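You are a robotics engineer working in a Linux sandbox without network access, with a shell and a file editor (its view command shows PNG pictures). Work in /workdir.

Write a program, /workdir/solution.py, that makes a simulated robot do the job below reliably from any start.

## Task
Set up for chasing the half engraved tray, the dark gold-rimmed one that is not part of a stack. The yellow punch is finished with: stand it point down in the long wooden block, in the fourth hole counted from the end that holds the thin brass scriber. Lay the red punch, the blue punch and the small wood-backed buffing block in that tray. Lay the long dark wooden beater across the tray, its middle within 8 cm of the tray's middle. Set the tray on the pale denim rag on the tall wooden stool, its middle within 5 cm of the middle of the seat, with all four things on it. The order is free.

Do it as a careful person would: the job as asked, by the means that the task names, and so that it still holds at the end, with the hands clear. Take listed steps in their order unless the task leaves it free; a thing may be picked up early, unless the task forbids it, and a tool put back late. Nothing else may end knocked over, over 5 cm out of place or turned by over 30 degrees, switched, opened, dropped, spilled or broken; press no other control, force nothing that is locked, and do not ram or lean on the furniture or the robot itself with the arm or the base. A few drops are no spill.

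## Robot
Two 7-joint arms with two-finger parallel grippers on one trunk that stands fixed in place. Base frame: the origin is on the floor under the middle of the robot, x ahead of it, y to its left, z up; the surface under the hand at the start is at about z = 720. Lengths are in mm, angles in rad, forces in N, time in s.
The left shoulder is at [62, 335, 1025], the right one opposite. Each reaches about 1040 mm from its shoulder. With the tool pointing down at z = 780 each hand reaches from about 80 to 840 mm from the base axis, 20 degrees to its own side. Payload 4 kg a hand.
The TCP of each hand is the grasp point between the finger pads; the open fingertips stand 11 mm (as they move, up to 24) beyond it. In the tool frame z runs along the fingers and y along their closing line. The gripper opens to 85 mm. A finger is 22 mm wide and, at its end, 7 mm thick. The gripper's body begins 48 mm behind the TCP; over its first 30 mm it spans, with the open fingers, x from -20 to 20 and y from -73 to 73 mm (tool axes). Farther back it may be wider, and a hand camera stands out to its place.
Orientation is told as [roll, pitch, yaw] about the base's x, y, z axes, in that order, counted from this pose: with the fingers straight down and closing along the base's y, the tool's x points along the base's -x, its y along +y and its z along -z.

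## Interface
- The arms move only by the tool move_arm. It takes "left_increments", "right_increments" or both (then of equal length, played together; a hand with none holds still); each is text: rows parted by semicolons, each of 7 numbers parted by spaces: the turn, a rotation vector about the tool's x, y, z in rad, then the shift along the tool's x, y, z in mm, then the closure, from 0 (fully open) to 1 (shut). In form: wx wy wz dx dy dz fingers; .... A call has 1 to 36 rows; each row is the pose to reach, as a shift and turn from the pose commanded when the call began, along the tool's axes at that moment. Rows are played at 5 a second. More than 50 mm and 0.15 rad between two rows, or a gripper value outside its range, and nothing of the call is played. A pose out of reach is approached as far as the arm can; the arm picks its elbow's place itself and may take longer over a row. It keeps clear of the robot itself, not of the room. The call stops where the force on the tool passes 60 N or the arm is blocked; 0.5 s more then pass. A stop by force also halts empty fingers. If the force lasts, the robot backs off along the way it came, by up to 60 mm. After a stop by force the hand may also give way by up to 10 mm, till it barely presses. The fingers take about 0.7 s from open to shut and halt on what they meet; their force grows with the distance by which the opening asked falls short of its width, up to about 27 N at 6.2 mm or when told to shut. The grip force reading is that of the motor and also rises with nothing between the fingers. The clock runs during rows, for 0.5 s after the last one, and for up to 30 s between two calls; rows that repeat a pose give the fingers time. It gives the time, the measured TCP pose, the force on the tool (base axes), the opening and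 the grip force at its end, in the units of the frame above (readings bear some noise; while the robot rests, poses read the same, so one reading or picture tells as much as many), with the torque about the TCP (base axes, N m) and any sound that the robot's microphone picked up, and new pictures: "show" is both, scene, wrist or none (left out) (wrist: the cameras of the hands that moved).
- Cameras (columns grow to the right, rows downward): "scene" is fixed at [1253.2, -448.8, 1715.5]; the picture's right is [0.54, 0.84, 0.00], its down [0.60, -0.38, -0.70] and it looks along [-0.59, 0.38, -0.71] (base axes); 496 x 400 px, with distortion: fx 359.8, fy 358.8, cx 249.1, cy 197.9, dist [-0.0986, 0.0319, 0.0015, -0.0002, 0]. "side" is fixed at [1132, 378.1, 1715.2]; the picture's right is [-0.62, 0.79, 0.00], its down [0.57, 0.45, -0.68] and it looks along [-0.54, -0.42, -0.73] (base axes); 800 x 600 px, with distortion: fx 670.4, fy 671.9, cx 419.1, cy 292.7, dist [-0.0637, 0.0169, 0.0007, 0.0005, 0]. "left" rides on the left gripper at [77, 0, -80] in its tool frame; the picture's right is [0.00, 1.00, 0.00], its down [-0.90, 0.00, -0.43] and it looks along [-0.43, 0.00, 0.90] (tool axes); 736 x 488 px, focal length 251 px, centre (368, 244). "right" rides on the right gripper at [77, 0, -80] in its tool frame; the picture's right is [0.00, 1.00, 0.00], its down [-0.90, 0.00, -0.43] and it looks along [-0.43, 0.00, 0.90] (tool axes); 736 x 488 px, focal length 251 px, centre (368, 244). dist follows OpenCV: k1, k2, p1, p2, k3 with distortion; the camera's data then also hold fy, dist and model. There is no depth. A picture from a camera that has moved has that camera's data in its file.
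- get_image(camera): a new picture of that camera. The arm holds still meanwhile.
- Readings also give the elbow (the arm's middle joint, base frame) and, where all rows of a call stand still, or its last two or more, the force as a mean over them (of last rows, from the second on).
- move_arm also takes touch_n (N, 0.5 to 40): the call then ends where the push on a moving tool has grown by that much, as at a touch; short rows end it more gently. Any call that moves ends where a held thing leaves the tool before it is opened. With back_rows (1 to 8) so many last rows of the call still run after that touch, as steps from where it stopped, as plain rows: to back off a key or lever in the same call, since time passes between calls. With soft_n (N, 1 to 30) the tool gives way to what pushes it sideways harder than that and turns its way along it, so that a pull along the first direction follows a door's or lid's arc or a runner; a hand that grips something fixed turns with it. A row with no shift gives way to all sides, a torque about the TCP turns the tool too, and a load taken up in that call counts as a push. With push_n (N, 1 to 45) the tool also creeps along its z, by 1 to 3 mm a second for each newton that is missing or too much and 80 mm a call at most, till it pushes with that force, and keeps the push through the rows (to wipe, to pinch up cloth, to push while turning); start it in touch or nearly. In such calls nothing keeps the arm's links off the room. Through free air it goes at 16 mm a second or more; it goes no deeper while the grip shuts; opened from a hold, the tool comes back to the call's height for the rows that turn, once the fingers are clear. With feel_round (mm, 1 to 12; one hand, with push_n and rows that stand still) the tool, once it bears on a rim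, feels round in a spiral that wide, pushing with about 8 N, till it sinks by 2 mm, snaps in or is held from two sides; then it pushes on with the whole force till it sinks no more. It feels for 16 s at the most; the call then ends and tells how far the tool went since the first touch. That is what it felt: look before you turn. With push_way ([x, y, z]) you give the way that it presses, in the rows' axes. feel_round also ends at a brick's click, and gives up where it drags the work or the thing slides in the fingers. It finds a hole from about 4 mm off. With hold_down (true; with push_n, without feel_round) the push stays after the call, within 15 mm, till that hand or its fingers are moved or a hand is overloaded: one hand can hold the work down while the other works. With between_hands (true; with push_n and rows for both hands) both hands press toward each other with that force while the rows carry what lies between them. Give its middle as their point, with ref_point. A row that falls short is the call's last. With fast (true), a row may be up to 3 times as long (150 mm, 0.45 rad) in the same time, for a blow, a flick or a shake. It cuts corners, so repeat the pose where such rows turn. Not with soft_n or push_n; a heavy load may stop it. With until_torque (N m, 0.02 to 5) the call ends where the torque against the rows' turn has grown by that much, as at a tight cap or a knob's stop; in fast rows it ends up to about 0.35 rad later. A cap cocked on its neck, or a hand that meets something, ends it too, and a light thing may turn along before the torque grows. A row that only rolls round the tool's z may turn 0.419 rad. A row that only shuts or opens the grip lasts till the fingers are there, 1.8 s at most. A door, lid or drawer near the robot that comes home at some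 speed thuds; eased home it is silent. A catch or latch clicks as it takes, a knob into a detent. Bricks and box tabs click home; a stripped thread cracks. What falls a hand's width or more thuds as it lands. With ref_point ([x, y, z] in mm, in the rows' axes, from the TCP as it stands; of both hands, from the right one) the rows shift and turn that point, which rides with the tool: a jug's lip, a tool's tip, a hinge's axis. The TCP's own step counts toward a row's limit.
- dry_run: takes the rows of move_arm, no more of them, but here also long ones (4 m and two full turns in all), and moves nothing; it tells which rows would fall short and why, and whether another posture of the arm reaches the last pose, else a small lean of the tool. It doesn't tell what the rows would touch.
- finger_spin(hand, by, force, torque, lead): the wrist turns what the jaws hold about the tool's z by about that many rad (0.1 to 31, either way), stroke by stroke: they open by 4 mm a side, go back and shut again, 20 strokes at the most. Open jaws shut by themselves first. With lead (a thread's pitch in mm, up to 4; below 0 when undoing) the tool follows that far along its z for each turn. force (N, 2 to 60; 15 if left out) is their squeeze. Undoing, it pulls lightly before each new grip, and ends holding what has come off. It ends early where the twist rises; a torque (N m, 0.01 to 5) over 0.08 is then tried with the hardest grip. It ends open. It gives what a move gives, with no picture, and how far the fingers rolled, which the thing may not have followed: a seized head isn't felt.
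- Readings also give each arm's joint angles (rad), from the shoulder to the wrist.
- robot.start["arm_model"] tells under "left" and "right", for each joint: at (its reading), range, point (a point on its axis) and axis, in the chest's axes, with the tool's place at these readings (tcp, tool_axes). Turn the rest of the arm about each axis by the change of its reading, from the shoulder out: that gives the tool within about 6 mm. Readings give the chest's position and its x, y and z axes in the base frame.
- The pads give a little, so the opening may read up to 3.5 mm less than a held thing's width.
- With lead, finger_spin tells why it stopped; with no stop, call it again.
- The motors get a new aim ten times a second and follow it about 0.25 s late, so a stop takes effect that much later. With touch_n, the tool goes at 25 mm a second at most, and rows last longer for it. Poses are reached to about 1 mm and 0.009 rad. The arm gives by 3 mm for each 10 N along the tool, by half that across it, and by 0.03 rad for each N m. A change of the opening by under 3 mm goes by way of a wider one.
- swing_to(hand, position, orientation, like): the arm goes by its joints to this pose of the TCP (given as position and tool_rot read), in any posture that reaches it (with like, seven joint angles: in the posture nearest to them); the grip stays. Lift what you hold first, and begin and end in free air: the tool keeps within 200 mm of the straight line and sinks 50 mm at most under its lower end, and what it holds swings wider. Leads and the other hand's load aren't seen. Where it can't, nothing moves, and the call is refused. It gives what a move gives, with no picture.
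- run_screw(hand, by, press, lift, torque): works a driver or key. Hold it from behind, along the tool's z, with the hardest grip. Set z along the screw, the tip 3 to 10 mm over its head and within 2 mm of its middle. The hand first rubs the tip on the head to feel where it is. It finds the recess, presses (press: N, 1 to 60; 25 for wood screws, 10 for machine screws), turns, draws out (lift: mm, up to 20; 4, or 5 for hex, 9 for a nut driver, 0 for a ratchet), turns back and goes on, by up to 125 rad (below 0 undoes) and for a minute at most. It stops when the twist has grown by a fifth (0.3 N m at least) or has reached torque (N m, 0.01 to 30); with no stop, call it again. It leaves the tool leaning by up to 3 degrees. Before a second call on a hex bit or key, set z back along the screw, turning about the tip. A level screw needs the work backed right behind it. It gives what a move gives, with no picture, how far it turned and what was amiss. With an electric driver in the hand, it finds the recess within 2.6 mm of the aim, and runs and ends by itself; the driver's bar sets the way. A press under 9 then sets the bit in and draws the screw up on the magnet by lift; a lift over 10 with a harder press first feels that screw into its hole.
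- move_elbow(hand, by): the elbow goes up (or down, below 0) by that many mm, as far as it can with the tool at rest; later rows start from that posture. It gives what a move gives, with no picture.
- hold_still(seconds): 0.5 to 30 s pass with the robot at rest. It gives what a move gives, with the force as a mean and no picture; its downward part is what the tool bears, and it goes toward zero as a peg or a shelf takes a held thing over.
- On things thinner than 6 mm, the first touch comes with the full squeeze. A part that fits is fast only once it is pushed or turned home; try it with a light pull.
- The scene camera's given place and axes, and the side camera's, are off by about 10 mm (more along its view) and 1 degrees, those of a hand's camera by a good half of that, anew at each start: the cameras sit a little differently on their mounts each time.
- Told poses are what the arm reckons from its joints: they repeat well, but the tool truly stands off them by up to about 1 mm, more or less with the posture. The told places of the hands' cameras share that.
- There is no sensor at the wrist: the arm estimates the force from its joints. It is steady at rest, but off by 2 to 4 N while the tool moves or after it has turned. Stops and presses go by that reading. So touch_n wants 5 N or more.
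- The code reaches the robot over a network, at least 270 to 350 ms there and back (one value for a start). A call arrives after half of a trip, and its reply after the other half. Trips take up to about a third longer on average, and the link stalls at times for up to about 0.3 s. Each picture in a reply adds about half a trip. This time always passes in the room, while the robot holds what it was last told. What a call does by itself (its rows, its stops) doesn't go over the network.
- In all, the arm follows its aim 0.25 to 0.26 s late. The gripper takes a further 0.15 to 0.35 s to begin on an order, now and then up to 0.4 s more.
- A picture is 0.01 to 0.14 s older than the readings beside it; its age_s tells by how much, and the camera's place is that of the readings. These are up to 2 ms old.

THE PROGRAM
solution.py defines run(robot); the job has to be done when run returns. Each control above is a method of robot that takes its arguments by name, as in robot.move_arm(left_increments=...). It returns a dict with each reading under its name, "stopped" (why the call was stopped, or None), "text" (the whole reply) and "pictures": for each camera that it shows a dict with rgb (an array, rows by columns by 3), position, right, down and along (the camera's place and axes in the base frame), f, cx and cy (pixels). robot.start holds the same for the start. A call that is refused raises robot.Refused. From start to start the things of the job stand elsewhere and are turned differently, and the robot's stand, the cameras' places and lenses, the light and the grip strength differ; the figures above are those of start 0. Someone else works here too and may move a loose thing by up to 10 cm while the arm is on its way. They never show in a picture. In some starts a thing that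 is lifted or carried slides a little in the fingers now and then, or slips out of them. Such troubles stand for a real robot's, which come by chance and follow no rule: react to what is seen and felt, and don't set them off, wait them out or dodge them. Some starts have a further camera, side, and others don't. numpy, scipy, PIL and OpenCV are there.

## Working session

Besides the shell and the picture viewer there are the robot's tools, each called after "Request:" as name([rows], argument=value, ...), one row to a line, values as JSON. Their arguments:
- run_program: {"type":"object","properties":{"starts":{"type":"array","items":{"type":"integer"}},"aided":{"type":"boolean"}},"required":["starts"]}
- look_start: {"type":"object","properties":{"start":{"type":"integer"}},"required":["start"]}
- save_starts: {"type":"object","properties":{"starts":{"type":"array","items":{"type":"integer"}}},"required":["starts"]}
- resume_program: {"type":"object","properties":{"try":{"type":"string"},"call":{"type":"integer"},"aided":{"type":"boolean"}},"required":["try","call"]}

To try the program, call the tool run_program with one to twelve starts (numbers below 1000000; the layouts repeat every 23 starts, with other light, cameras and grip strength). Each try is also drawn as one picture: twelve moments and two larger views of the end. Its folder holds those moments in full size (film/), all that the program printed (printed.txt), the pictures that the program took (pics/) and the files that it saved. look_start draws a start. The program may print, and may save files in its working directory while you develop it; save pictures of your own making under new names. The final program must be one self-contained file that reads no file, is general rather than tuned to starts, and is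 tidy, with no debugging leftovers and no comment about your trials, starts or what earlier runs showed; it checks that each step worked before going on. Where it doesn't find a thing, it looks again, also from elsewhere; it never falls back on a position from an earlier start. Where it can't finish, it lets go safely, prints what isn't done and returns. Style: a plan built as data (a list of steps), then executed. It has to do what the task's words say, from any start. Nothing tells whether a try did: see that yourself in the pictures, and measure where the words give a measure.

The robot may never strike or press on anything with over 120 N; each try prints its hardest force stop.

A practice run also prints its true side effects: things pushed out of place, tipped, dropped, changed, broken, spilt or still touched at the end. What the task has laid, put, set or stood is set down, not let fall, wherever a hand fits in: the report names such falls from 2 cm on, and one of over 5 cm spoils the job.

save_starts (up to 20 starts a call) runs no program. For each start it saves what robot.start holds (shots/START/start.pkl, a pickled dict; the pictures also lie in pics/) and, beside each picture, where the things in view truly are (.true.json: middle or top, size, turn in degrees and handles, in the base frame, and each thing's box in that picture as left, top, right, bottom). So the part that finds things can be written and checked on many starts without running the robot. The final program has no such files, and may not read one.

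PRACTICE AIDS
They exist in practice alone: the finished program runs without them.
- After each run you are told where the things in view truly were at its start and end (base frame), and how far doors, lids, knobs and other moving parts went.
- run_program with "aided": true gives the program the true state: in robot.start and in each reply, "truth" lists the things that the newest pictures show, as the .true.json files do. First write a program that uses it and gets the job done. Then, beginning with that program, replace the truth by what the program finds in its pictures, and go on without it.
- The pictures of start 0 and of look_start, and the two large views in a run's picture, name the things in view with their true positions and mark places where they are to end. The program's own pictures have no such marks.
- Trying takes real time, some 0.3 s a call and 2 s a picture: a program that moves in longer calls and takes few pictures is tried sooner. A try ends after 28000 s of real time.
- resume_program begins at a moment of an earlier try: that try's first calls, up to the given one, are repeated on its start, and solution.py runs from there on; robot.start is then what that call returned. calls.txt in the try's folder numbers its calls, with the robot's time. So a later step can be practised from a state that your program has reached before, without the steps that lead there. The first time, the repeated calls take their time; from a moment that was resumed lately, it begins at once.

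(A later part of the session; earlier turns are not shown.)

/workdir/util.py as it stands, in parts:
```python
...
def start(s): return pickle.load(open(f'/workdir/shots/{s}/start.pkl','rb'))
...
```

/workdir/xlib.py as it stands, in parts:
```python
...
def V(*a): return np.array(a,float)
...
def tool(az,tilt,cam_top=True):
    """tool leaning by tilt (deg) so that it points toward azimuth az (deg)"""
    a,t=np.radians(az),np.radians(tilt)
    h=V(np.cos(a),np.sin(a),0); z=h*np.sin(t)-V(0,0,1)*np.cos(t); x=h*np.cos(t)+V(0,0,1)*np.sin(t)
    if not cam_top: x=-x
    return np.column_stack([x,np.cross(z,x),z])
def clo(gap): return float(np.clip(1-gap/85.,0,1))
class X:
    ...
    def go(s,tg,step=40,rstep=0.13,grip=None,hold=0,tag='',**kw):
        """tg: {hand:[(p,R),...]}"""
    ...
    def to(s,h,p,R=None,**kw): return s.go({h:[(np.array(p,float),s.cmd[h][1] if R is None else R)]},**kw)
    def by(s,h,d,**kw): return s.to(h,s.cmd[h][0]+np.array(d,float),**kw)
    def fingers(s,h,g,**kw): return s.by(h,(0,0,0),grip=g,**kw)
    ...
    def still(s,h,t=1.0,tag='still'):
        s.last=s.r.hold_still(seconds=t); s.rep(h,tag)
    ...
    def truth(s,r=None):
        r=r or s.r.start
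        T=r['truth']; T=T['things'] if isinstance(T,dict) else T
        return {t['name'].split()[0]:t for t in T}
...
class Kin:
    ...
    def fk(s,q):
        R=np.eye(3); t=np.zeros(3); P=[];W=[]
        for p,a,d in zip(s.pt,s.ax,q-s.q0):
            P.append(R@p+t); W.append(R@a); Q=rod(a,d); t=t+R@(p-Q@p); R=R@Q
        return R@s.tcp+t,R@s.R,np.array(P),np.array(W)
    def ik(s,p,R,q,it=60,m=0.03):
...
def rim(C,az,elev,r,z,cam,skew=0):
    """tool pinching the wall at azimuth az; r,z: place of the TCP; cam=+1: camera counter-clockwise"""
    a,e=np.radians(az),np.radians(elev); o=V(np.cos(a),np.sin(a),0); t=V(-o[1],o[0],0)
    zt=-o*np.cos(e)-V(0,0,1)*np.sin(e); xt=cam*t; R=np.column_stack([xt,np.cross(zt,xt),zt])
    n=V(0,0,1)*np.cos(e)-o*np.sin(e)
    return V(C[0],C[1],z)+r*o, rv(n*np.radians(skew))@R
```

```bash
cd /workdir; R=$(ls -d runs/* | tail -1); echo $R; sed -E 's/ dr=\[[^]]*\]//; s/ el=\[[^]]*\]//; s/ +/ /g' $R/printed.txt | cut -c1-260 | head -52
```

```text
runs/006_start1
 t=3.3 l p=[ 329.7 250.3 1099.4] dp=[-0.3 0.3 -0.6] F=[0.3, -1.4, 1.6] T=[0.29, 0.0, 0.08] gap=85.0 gf=0.0 q=[ 0.52 -0.08 0.22 1.76 0.02 1.46 2.49] stop=None
 t=3.3 r p=[ 399.8 -400.8 1099.6] dp=[-0.2 -0.8 -0.4] F=[-1.8, -4.9, 1.4] T=[0.83, 0.32, 0.04] gap=85.0 gf=0.1 q=[ 0.11 0.08 0.35 1.61 -0.03 1.46 1.82] stop=None
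 t=5.7 l p=[340.9 219.6 785.5] dp=[-1.1 -0.4 -0.5] F=[0.9, -0.4, 0.0] T=[0.07, 0.15, -0.09] gap=40.6 gf=0.0 q=[ 0.36 0.51 -0.02 2.31 0.04 0.33 2.72] stop=None
 t=7.5 l p=[341.1 220.5 744.9] dp=[-0.9 0.5 -0.4] F=[-1.1, 0.0, 0.7] T=[0.1, -0.14, 0.0] gap=40.6 gf=0.0 q=[ 0.36 0.63 -0.02 2.33 0.07 0.18 2.7 ] stop=None
 t=9.1 l p=[341.6 220. 744.9] dp=[-0.4 0. -0.4] F=[-0.6, 0.0, 0.8] T=[0.11, -0.05, -0.03] gap=0.0 gf=27.2 q=[ 0.36 0.63 -0.02 2.33 0.07 0.18 2.7 ] stop=None
 t=10.7 l p=[341.2 220. 875.8] dp=[-0.8 0. 0.5] F=[-1.4, 0.3, -0.5] T=[0.02, -0.2, -0.06] gap=0.0 gf=26.9 q=[ 0.28 0.26 -0.11 2.21 0.05 0.67 2.72] stop=None
 t=13.1 l p=[522.3 -39.3 870.3] dp=[-0.75 0.09 -0.7 ] F=[-3.0, 1.7, 0.2] T=[-0.17, -0.42, 0.0] gap=0.0 gf=27.9 q=[ 0.63 0.83 -0.09 1.18 0.07 1.15 2.42] stop=None
 t=15.0 l p=[522.7 -39.2 756. ] dp=[-0.35 0.19 -1. ] F=[-1.5, 1.0, 0.7] T=[-0.06, -0.2, 0.03] gap=0.0 gf=26.9 q=[ 0.62 0.98 -0.1 1.27 0.11 0.9 2.4 ] stop=None
 t=16.4 l p=[522.7 -39.2 756.4] dp=[-0.35 0.19 -0.6 ] F=[-1.8, 0.9, 0.2] T=[0.0, -0.18, 0.01] gap=30.0 gf=0.0 q=[ 0.62 0.98 -0.1 1.27 0.11 0.9 2.4 ] stop=None
 t=18.1 l p=[522.3 -39.3 886.3] dp=[-0.75 0.09 -0.7 ] F=[-1.4, -0.7, -0.3] T=[0.23, -0.18, -0.01] gap=30.0 gf=0.1 q=[ 0.61 0.81 -0.12 1.16 0.09 1.18 2.41] stop=None
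 t=21.7 l p=[425.6 316.8 877.1] dp=[-0.4 -0.2 0.1] F=[-0.3, 0.1, -1.7] T=[0.2, -0.05, 0.01] gap=85.0 gf=0.2 q=[ 0.15 0.37 0.15 2.03 -0.08 0.74 2.22] stop=None
 t=24.6 l p=[426. 316.4 746.5] dp=[ 0. -0.6 -0.5] F=[-0.6, -1.5, -0.3] T=[0.41, -0.09, 0.17] gap=85.0 gf=0.0 q=[ 0.09 0.68 0.08 2.13 -0.16 0.34 2.28] stop=None
 t=26.7 l p=[425.7 316.9 747.5] dp=[-0.3 -0.1 0.5] F=[-1.1, 0.4, -0.5] T=[0.12, -0.14, 0.14] gap=44.9 gf=37.8 q=[ 0.09 0.67 0.08 2.13 -0.15 0.34 2.28] stop=None
 t=28.6 l p=[425.8 316.5 917.7] dp=[-0.2 -0.5 0.7] F=[1.1, 0.7, -3.2] T=[0.11, 0.09, 0.05] gap=44.9 gf=37.4 q=[ 0.16 0.3 0.16 1.97 -0.06 0.88 2.2 ] stop=None
 t=31.0 l p=[537.3 44.3 910.3] dp=[-0.51 -0.02 -0.7 ] F=[-1.7, 0.0, -1.4] T=[0.02, -0.25, -0.03] gap=44.9 gf=37.7 q=[ 0.48 0.7 -0.11 1.29 0.08 1.15 2.55] stop=None
 t=33.4 l p=[537.5 44.5 759. ] dp=[-0.31 0.18 0. ] F=[-1.5, -1.3, 0.5] T=[0.28, -0.33, 0.04] gap=44.9 gf=37.1 q=[ 0.48 0.9 -0.09 1.44 0.1 0.8 2.53] stop=None
 t=34.8 l p=[537.3 44.6 759. ] dp=[-0.51 0.28 0. ] F=[-1.8, -1.3, 0.5] T=[0.27, -0.36, 0.06] gap=60.5 gf=0.0 q=[ 0.48 0.9 -0.09 1.44 0.1 0.8 2.53] stop=None
 t=37.3 l p=[537.7 44. 928.3] dp=[-0.11 -0.32 -0.7 ] F=[-1.7, -0.4, 1.1] T=[0.17, -0.25, -0.03] gap=60.5 gf=0.1 q=[ 0.48 0.68 -0.1 1.26 0.07 1.19 2.55] stop=None
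 t=40.7 l p=[ 349.5 420.4 1199.4] dp=[-0.5 0.4 -0.6] F=[1.3, -1.0, 0.1] T=[0.26, 0.19, 0.22] gap=60.5 gf=0.0 q=[-0.07 -0.02 0.23 1.39 0.01 1.77 2.75] stop=None
 t=44.3 r p=[ 727.8 -405.4 853.9] dp=[-0.2 0.6 -1.1] F=[-1.4, -4.9, 0.9] T=[0.91, 0.61, -0.02] gap=85.0 gf=0.1 q=[ 0.07 1.09 0.62 0.75 -0.55 1.42 0.12] stop=None
 t=46.3 r p=[ 727.6 -406. 744.1] dp=[-0.4 0. -0.9] F=[-1.6, -5.2, 0.8] T=[0.94, 0.58, 0.0] gap=85.0 gf=0.0 q=[ 0.09 1.22 0.6 0.85 -0.6 1.21 0.17] stop=None
still t=47.7 r p=[ 727.6 -405.8 744.4] dp=[-0.4 0.2 -0.6] F=[-2.1, -5.3, 1.3] T=[1.0, 0.54, -0.07] gap=85.0 gf=0.1 q=[ 0.09 1.21 0.6 0.85 -0.6 1.21 0.17] stop=None
 t=49.8 r p=[ 727.6 -406. 744.4] dp=[-0.4 0. -0.6] F=[-2.7, -3.9, 1.8] T=[0.7, 0.34, -0.15] gap=46.8 gf=37.7 q=[ 0.09 1.21 0.6 0.86 -0.6 1.21 0.17] stop=None
 t=51.5 r p=[ 727.8 -405.9 833.9] dp=[-0.2 0.1 -1.1] F=[-2.9, -7.9, -4.0] T=[1.46, 0.22, -0.05] gap=46.8 gf=37.4 q=[ 0.08 1.11 0.61 0.78 -0.55 1.37 0.13] stop=None
still t=52.9 r p=[ 728.1 -405.7 834.3] dp=[ 0.1 0.3 -0.7] F=[-3.0, -7.5, -3.0] T=[1.35, 0.19, -0.05] gap=46.8 gf=38.0 q=[ 0.08 1.11 0.61 0.78 -0.55 1.37 0.13] stop=None
 t=57.1 r p=[521.8 -44.3 834.3] dp=[-0.39 0.02 -0.7 ] F=[-1.0, -5.8, -2.9] T=[1.06, 0.4, -0.07] gap=46.8 gf=37.7 q=[ 0.91 0.83 0.65 1.46 -0.54 1.04 -0.31] stop=None
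 t=58.3 r p=[521.4 -44.7 795.1] dp=[-0.79 -0.38 0.1 ] F=[-1.7, -6.5, -3.0] T=[1.16, 0.54, -0.06] gap=46.8 gf=37.9 q=[ 0.89 0.88 0.61 1.49 -0.58 0.95 -0.28] stop=None
 t=60.4 r p=[522.5 -44.4 788.1] dp=[ 0.31 -0.08 5.1 ] F=[-0.7, 1.2, -2.3] T=[-0.29, -0.1, 0.04] gap=46.8 gf=37.5 q=[ 0.89 0.89 0.6 1.49 -0.58 0.94 -0.28] stop=stopped in row 6 (right hand): the force on the tool changed by as much as was asked; the commanded p
 >> ["stopped in row 6 (right hand): the force on the tool changed by as much as was asked; the commanded pose now lies on the row's line, as far along as the tool got"]
 t=61.8 r p=[521.8 -43.5 788.3] dp=[-0.7 0.9 0.2] F=[0.1, 1.9, -0.5] T=[-0.34, 0.1, 0.02] gap=70.6 gf=0.1 q=[ 0.89 0.89 0.6 1.49 -0.58 0.94 -0.28] stop=None
 t=63.2 r p=[522. -44.5 908.1] dp=[-0.5 -0.1 0. ] F=[-1.1, 1.5, 0.4] T=[-0.37, -0.41, 0.09] gap=70.6 gf=0.0 q=[ 0.92 0.73 0.66 1.38 -0.46 1.19 -0.38] stop=None
 TRUE [('yellow', [502.0, 0.0, 737.0], -90.0, 90), ('red sc', [344.0, 149.0, 726.0], 130.0, 90), ('half e', [530.0, 0.0, 741.0], -90.0, 0), ('felt b', [537.0, 45.0, 748.0], -180.0, 0), ('wooden', [524.0, -43.0, 776.0], -10.0, 5)]
 t=69.4 r p=[ 495.8 -188.8 883.6] dp=[-0.87 0.22 0.51] F=[-0.4, 2.8, -0.5] T=[-0.45, -0.9, 0.25] gap=70.6 gf=0.0 q=[-1.01 1.49 -1.59 1.97 0.98 0.74 2.23] stop=None
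 t=71.2 r p=[ 495.5 -188.2 782.8] dp=[-1.17 0.82 -0.29] F=[-0.3, 3.3, -0.4] T=[-0.45, -0.69, 0.47] gap=21.4 gf=0.1 q=[-1. 1.64 -1.4 1.97 1.13 0.64 2.31] stop=None
 t=73.2 r p=[ 502.1 -148.5 752.8] dp=[-1.51 1.19 -0.2 ] F=[1.2, 3.7, 0.1] T=[-0.53, -0.56, 0.58] gap=21.4 gf=0.0 q=[-0.9 1.65 -1.31 1.96 1.23 0.52 2.21] stop=None
 t=75.0 r p=[ 502.2 -149.3 752.9] dp=[-1.41 0.39 -0.1 ] F=[0.1, 6.0, -0.2] T=[-1.16, -0.59, 0.67] gap=2.7 gf=33.2 q=[-0.89 1.63 -1.31 1.96 1.24 0.52 2.2 ] stop=None
still t=76.4 r p=[ 502.3 -149.3 752.9] dp=[-1.31 0.39 -0.1 ] F=[-0.4, 5.8, -0.3] T=[-1.15, -0.62, 0.69] gap=2.7 gf=33.8 q=[-0.89 1.63 -1.31 1.96 1.24 0.52 2.2 ] stop=None
 t=78.6 r p=[ 503.2 -149.8 782.7] dp=[-0.41 -0.11 -0.3 ] F=[1.0, 2.4, -10.9] T=[-1.4, -0.35, 0.35] gap=4.3 gf=34.9 q=[-0.89 1.57 -1.34 1.97 1.15 0.52 2.21] stop=None
still t=80.1 r p=[ 503.2 -149.7 782.7] dp=[-0.41 -0.01 -0.3 ] F=[0.6, 2.0, -10.6] T=[-1.39, -0.36, 0.32] gap=4.3 gf=34.4 q=[-0.89 1.57 -1.34 1.97 1.15 0.52 2.21] stop=None
 TRUE [('yellow', [504.0, -1.0, 763.0], -91.0, 89), ('red sc', [344.0, 149.0, 726.0], 130.0, 90), ('half e', [532.0, -1.0, 766.0], -91.0, 2), ('felt b', [540.0, 44.0, 772.0], 180.0, 2), ('wooden', [527.0, -42.0, 802.0], -10.0, 6)]
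 t=84.7 r p=[ 502.8 -149.4 1142.6] dp=[-0.81 0.29 -0.4 ] F=[0.2, 4.1, -10.1] T=[-1.89, -0.52, 0.24] gap=4.3 gf=35.4 q=[-0.89 1.09 -1.97 1.62 0.61 1.08 2.09] stop=None
 TRUE [('yellow', [503.0, -1.0, 1122.0], -90.0, 89), ('red sc', [344.0, 149.0, 726.0], 130.0, 90), ('half e', [531.0, -1.0, 1125.0], -90.0, 2), ('felt b', [539.0, 44.0, 1130.0], 180.0, 2), ('wooden', [526.0, -41.0, 1161.0], -10.0, 7)]
 t=91.0 r p=[ 818.2 150.4 1110.8] dp=[ 1.1 0.53 -32.2 ] F=[1.3, 2.6, -3.9] T=[-1.01, -0.06, 0.25] gap=2.7 gf=33.6 q=[ 0.36 1.06 -0.99 0.52 1.04 0.87 1.27] stop=stopped in row 24 (right hand): the arm was blocked; the commanded pose is now the measured one
 >> ['stops so far: 1', 'stopped in row 24 (right hand): the arm was blocked; the commanded pose is now the measured one']
 TRUE [('yellow', [928.0, 252.0, 1096.0], -137.0, 88), ('red sc', [344.0, 149.0, 726.0], 130.0, 90), ('half e', [947.0, 231.0, 1099.0], -137.0, 2), ('felt b', [985.0, 256.0, 1106.0], 133.0, 2), ('wooden', [913.0, 206.0, 1133.0], -57.0, 5)]
still t=92.5 r p=[ 818.7 150.5 1109.8] dp=[ 0.5 0.1 -1. ] F=[-0.8, 4.0, -2.9] T=[-1.13, -0.1, 0.18] gap=2.7 gf=33.2 q=[ 0.36 1.06 -0.99 0.53 1.05 0.86 1.27] stop=None
 t=94.2 r p=[ 818.9 149.1 1108.1] dp=[ 0.7 -1.3 42.3] F=[-2.0, -0.5, -0.7] T=[-0.65, -0.02, -0.15] gap=2.7 gf=32.9 q=[ 0.33 1.05 -0.98 0.58 1.05 0.82 1.24] stop=stopped in row 5 (right hand): the force on the tool changed by as much as was asked; the commanded
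 >> ['stops so far: 1', "stopped in row 5 (right hand): the force on the tool changed by as much as was asked; the commanded pose now lies on the row's line, as far along as the tool got"]
still t=95.6 r p=[ 818.3 150.2 1108.5] dp=[-0.6 1.1 0.4] F=[-1.9, -0.8, -2.0] T=[-0.32, -0.12, 0.11] gap=2.7 gf=33.5 q=[ 0.35 1.05 -0.98 0.55 1.05 0.84 1.25] stop=None
 t=97.8 r p=[ 818.4 149.7 1108.3] dp=[-0.5 0.6 0.2] F=[0.2, -1.3, 0.3] T=[0.1, 0.18, 0.11] gap=21.8 gf=0.0 q=[ 0.35 1.05 -0.98 0.56 1.05 0.84 1.25] stop=None
 >> ['stops so far: 1']
 t=99.7 r p=[ 780.6 124. 1144.1] dp=[1.39 2.02 0.1 ] F=[0.8, -2.2, -1.4] T=[0.17, 0.03, 0.15] gap=21.8 gf=0.0 q=[ 0.27 0.92 -0.97 0.75 1.03 0.85 1.16] stop=None
```

```bash
cd /workdir; python3 - <<'E'
from xlib import *; from util import *
st=start(1); k=Kin(st,'right')
C=V(530,0,741); S=V(945,232,1076); AZ=-100
a=np.degrees(np.arctan2(-335-S[1],62-S[0]))
q=V(-0.89,1.09,-1.97,1.62,0.61,1.08,2.09)
for j in range(1,25):
    p,R=rim(C+(S-C)*j/24,AZ+(a-AZ)*j/24,37,152,753+390,-1)
    q,e=k.ik(p,R,q,m=0)
    if j%3==0 or j>20: print(j,q,k.fk(q)[2][3],np.linalg.norm(k.fk(q)[2][5]-k.fk(q)[2][1]))
print(k.fk(V(0.36,1.06,-0.99,0.52,1.04,0.87,1.27))[0])
E
tail -12 runs/006_start1/calls.txt; ls runs/006_start1/film
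```

```text
3 [-0.82  1.04 -1.88  1.59  0.66  0.96  2.  ] [ 295.59 -600.8  1244.66] 516.3381592380326
6 [-0.72  0.97 -1.77  1.55  0.71  0.85  1.88] [ 309.36 -565.98 1268.29] 526.5156668102096
9 [-0.6   0.9  -1.64  1.49  0.75  0.76  1.76] [ 323.12 -523.52 1290.23] 541.830504924605
12 [-0.44  0.85 -1.49  1.4   0.8   0.7   1.63] [ 337.07 -473.76 1307.07] 563.2007223052801
15 [-0.26  0.82 -1.33  1.27  0.86  0.68  1.49] [ 351.9  -417.95 1314.88] 591.2802463925295
18 [-0.06  0.84 -1.18  1.1   0.92  0.7   1.36] [ 368.13 -356.93 1310.1 ] 626.4358793321854
21 [ 0.15  0.9  -1.05  0.85  0.98  0.78  1.29] [ 384.51 -288.29 1289.38] 668.7281959220263
22 [ 0.23  0.94 -1.02  0.74  1.    0.82  1.28] [ 389.21 -262.09 1277.89] 684.3621046660393
23 [ 0.31  0.98 -0.99  0.61  1.01  0.87  1.29] [ 392.84 -232.62 1263.08] 700.7045587643255
24 [ 0.4   1.04 -0.97  0.43  1.02  0.93  1.33] [ 394.24 -196.95 1243.03] 717.6026083465143
[ 817.62  151.61 1107.89]
32 73.2 s move_arm
33 75.0 s move_arm
34 76.4 s hold_still
35 78.6 s move_arm
36 80.1 s hold_still
37 84.7 s move_arm
38 91.0 s move_arm
39 92.5 s hold_still
40 94.2 s move_arm
41 95.6 s hold_still
42 97.8 s move_arm
43 99.7 s move_arm
00_0s.png
01_6s.png
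02_18s.png
03_25s.png
04_37s.png
05_44s.png
06_57s.png
07_63s.png
08_75s.png
09_80s.png
10_98s.png
11_100s.png
```

View /workdir/runs/006_start1/film.png

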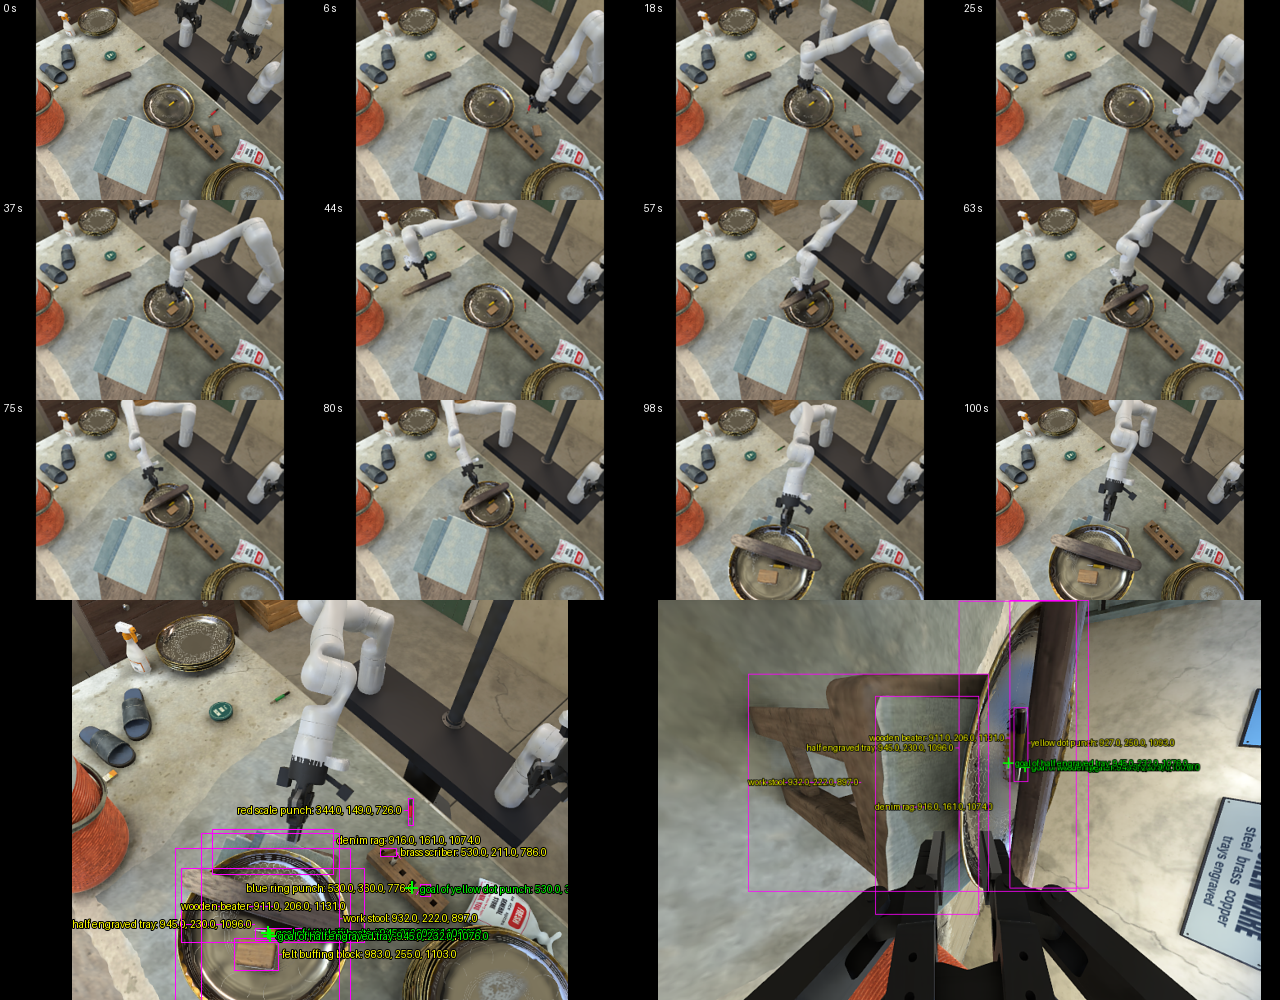

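```bash
cd /workdir; cat > e5.py <<'E'
def run(robot):
    x=X(robot); x.grip['right']=1.0
    C=V(530,0,741); S=V(945,232,1076); AZ=-100
    a=np.degrees(np.arctan2(-335-S[1],62-S[0]))
    f=lambda k,dz=0: rim(C+(S-C)*k/24,AZ+(a-AZ)*k/24,37,152,753+390+dz,-1)
    x.go({'right':[f(k) for k in range(1,19)]},step=25); 
    for k in (20,21,22,23,24):
        x.go({'right':[f(k)]},step=8,tag=str(k)); x.still('right',1.5)
    x.go({'right':[f(24,15)]},step=5); x.still('right',1.5)
E
cat xlib.py e5.py > solution.py
```

```text
(no output)
```

Request:
resume_program(try="006_start1", call=37, aided=true)

```text
start 1: the program ran to its end; ended at 116 s after 13 calls; force stops 0; side effects: work tray is still touched; picture: runs/007_start1/film.png
truly, at the start (base frame, mm): yellow dot punch middle [502.0, 0.0, 737.0], turned -90.0 degrees; third hole from the left in the punch block top [530.0, 320.0, 728.0], turned -90.0 degrees; red scale punch middle [342.0, 220.0, 726.0], turned 0.0 degrees; half engraved tray middle [530.0, 0.0, 741.0], turned -90.0 degrees; blue ring punch middle [530.0, 360.0, 776.0], turned -90.0 degrees; felt buffing block middle [426.0, 317.0, 737.0], turned -124.0 degrees; wooden beater middle [728.0, -406.0, 735.0], turned -12.0 degrees; seat of the work stool top [945.0, 232.0, 1076.0], turned -90.0 degrees
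truly, at the end (base frame, mm): yellow dot punch middle [931.0, 252.0, 1094.0], turned -138.0 degrees; third hole from the left in the punch block top [530.0, 320.0, 728.0], turned -90.0 degrees; red scale punch middle [344.0, 149.0, 726.0], turned 130.0 degrees; half engraved tray middle [950.0, 232.0, 1097.0], turned -138.0 degrees; blue ring punch middle [530.0, 360.0, 776.0], turned -90.0 degrees; felt buffing block middle [988.0, 256.0, 1104.0], turned 132.0 degrees; wooden beater middle [916.0, 207.0, 1132.0], turned -57.0 degrees; seat of the work stool top [945.0, 232.0, 1076.0], turned -90.0 degrees; denim rag middle [916.0, 161.0, 1074.0], its own corners [[744.0, 203.0, 1075.0], [883.0, 6.0, 1067.0], [1074.0, 136.0, 1074.0], [972.0, 340.0, 1075.0]], 100% lying open; work stool middle [932.0, 222.0, 897.0], turned -62.0 degrees; brass scriber middle [530.0, 211.0, 786.0], turned -90.0 degrees
truly, parts that move: cooler handle turns from 0 (shut) to 126 (open) degrees: -0 at the start, -0 to -0 on the way, -0 at the end
.1  106.8 1145.1] dp=[ 0.74 -1.33  2.1 ] dr=[10.61  5.94 -0.22] F=[0.7, 1.3, -9.1] T=[-0.97, 0.48, 0.21] gap=4.3 gf=35.2 q=[ 0.14  0.91 -1.07  0.85  0.99  0.79  1.29] el=[385.8, -290.9, 1288.1] stop=None
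22         t=100.1 r p=[ 789.   120.5 1146.5] dp=[ 0.54 -1.44  3.5 ] dr=[14.61  7.17  1.16] F=[0.3, 1.4, -10.2] T=[-1.02, 0.31, 0.09] gap=4.3 gf=34.9 q=[ 0.22  0.94 -1.04  0.74  1.    0.82  1.29] el=[390.9, -265.0, 1277.0] stop=None
still      t=102.4 r p=[ 789.   120.3 1146.3] dp=[ 0.54 -1.64  3.3 ] dr=[14.61  7.17  1.16] F=[0.5, 0.5, -10.2] T=[-0.93, 0.38, 0.26] gap=4.3 gf=34.9 q=[ 0.22  0.94 -1.04  0.74  1.    0.82  1.29] el=[390.9, -265.0, 1277.0] stop=None
23         t=103.8 r p=[ 804.4  135.  1135.4] dp=[ 1.69 -0.85 -7.6 ] dr=[ 6.02 17.61  4.66] F=[0.5, 2.2, -9.2] T=[-1.01, 0.49, 0.26] gap=3.9 gf=34.3 q=[ 0.3   0.99 -1.01  0.6   1.01  0.87  1.3 ] el=[397.0, -234.0, 1258.1] stop=None
still      t=106.0 r p=[ 807.3  135.4 1113.1] dp=[  4.59  -0.45 -29.9 ] dr=[-1.09 33.29 -3.17] F=[0.8, 2.0, -7.4] T=[-0.88, 0.5, 0.28] gap=3.1 gf=33.5 q=[ 0.3   1.02 -1.    0.62  1.02  0.86  1.28] el=[401.0, -233.0, 1251.0] stop=None
24         t=107.9 r p=[ 819.6  147.9 1109.6] dp=[  2.5   -1.97 -33.4 ] dr=[-2.77 17.27  0.03] F=[1.0, 1.7, -7.5] T=[-0.97, 0.23, 0.26] gap=3.1 gf=33.2 q=[ 0.36  1.05 -0.95  0.52  1.02  0.87  1.28] el=[401.1, -208.0, 1238.8] stop=stopped in row 3 (right hand): the arm was blocked; the commanded pose is now the measured one
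    >> ['stops so far: 1', 'stopped in row 3 (right hand): the arm was blocked; the commanded pose is now the measured one']
still      t=110.2 r p=[ 819.8  148.8 1109.3] dp=[ 0.2  0.9 -0.3] dr=[ 0.47 -4.45 -4.02] F=[0.0, 1.8, -7.5] T=[-1.05, -0.01, 0.11] gap=3.1 gf=33.7 q=[ 0.37  1.05 -0.94  0.53  1.03  0.86  1.27] el=[401.0, -207.2, 1239.0] stop=None
           t=113.5 r p=[ 821.8  152.8 1110.7] dp=[  4.7    2.93 -47.3 ] dr=[-11.45  23.56  -6.99] F=[0.2, 1.9, -5.7] T=[-0.8, -0.08, 0.18] gap=2.7 gf=33.2 q=[ 0.41  1.07 -0.93  0.44  1.    0.91  1.32] el=[399.1, -191.9, 1231.9] stop=stopped in row 10 (right hand): the arm was blocked; the commanded pose is now the measured one
    >> ['stops so far: 2', 'stopped in row 10 (right hand): the arm was blocked; the commanded pose is now the measured one']
still      t=115.8 r p=[ 820.8  151.9 1112. ] dp=[-1.  -0.9  1.3] dr=[-1.53  6.14  3.02] F=[1.4, 1.5, -6.3] T=[-0.89, 0.28, 0.35] gap=2.7 gf=33.3 q=[ 0.41  1.07 -0.93  0.44  0.99  0.92  1.33] el=[399.0, -192.9, 1233.1] stop=None
```

```bash
cd /workdir; R=$(ls -d runs/* | tail -1); echo $R; sed -E 's/ el=\[[^]]*\]//; s/ +/ /g' $R/printed.txt | cut -c1-260 | head -7
```

```text
runs/007_start1
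 t=89.4 r p=[ 732.5 66.2 1143.3] dp=[-0.39 -1.21 0.3 ] dr=[15.04 21.8 -2.32] F=[0.2, 2.0, -7.9] T=[-1.44, 0.63, 0.14] gap=4.3 gf=34.7 q=[-0.07 0.85 -1.21 1.09 0.93 0.73 1.36] stop=None
20 t=92.0 r p=[ 761.1 93.8 1145.5] dp=[ 0.7 -0.64 2.5 ] dr=[8.76 3.61 3.39] F=[1.4, 3.7, -8.4] T=[-1.31, 0.54, 0.16] gap=4.3 gf=35.0 q=[ 0.07 0.88 -1.11 0.94 0.97 0.76 1.31] stop=None
still t=94.3 r p=[ 761.3 93.3 1145.3] dp=[ 0.9 -1.14 2.3 ] dr=[7.25 2.31 3.39] F=[0.1, 3.9, -7.7] T=[-1.41, 0.53, 0.0] gap=4.3 gf=34.7 q=[ 0.07 0.88 -1.11 0.94 0.97 0.76 1.31] stop=None
21 t=95.7 r p=[ 775.2 105.9 1145.2] dp=[ 0.84 -2.23 2.2 ] dr=[10.61 5.94 -0.22] F=[-0.5, 1.3, -9.0] T=[-1.04, 0.31, 0.04] gap=4.7 gf=34.9 q=[ 0.14 0.91 -1.07 0.85 0.99 0.79 1.29] stop=None
still t=98.0 r p=[ 775.1 106.8 1145.1] dp=[ 0.74 -1.33 2.1 ] dr=[10.61 5.94 -0.22] F=[0.7, 1.3, -9.1] T=[-0.97, 0.48, 0.21] gap=4.3 gf=35.2 q=[ 0.14 0.91 -1.07 0.85 0.99 0.79 1.29] stop=None
22 t=100.1 r p=[ 789. 120.5 1146.5] dp=[ 0.54 -1.44 3.5 ] dr=[14.61 7.17 1.16] F=[0.3, 1.4, -10.2] T=[-1.02, 0.31, 0.09] gap=4.3 gf=34.9 q=[ 0.22 0.94 -1.04 0.74 1. 0.82 1.29] stop=None
still t=102.4 r p=[ 789. 120.3 1146.3] dp=[ 0.54 -1.64 3.3 ] dr=[14.61 7.17 1.16] F=[0.5, 0.5, -10.2] T=[-0.93, 0.38, 0.26] gap=4.3 gf=34.9 q=[ 0.22 0.94 -1.04 0.74 1. 0.82 1.29] stop=None
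```

```bash
cd /workdir; cat > e6.py <<'E'
def tt(r):
    T=r['truth']; T=T['things'] if isinstance(T,dict) else T
    print('   TRUE',[(t['name'][:6],t.get('centre'),t.get('yaw'),t.get('tilt')) for t in T if t['name'].split()[0] in ('half','wooden','red','yellow','felt')])
def run(robot):
    x=X(robot); T=x.truth()
    C=V(*T['half']['centre']); S=V(*T['seat']['top']); B=V(*T['wooden']['centre']); by=(T['wooden']['yaw']+90)%180-90
    AZ=111; o=V(np.cos(np.radians(AZ)),np.sin(np.radians(AZ)),0)
    x.go({'left':[(V(400,330,1050),tool(10,0,False))],'right':[(V(480,-400,1000),tool(-90,0,False))]})
    x.to('right',B+V(0,0,120),tool(by,0,True),show='wrist'); T.update(x.truth(x.last)); B=V(*T['wooden']['centre']); by=(T['wooden']['yaw']+90)%180-90
    x.go({'right':[(B+V(0,0,80),tool(by,0,True)),(V(B[0],B[1],745),tool(by,0,True))]},step=25); x.fingers('right',1.0)
    G=C+o*45; Rb=tool(AZ-90,0,True)
    x.go({'right':[(V(B[0],B[1],835),tool(by,0,True)),(V(G[0],G[1],835),Rb),(V(G[0],G[1],797),Rb)]},step=35); x.to('right',V(G[0],G[1],783),step=3,touch_n=6)
    x.fingers('right',clo(70)); x.go({'right':[(V(G[0],G[1],900),Rb),(V(450,-350,1050),Rb)]},show='wrist'); tt(x.last)
    T.update(x.truth(x.last)); C=V(*T['half']['centre'])
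    p,R=rim(C,AZ,37,151,752.5,1); pre=p-R[:,2]*45
    x.go({'left':[(pre+V(30,0,130),R)]},grip=clo(22)); x.to('left',pre); x.to('left',p,step=10); x.fingers('left',1.0,hold=1)
    x.by('left',(0,0,30),step=5,show='wrist');  tt(x.last)
    x.by('left',(30,-20,60),step=20); x.still('left',2); tt(robot.get_image(camera='left'))
    x.by('left',(-30,20,-90),step=20); x.fingers('left',clo(22))
E
cat xlib.py e6.py > solution.py
```

```text
(no output)
```

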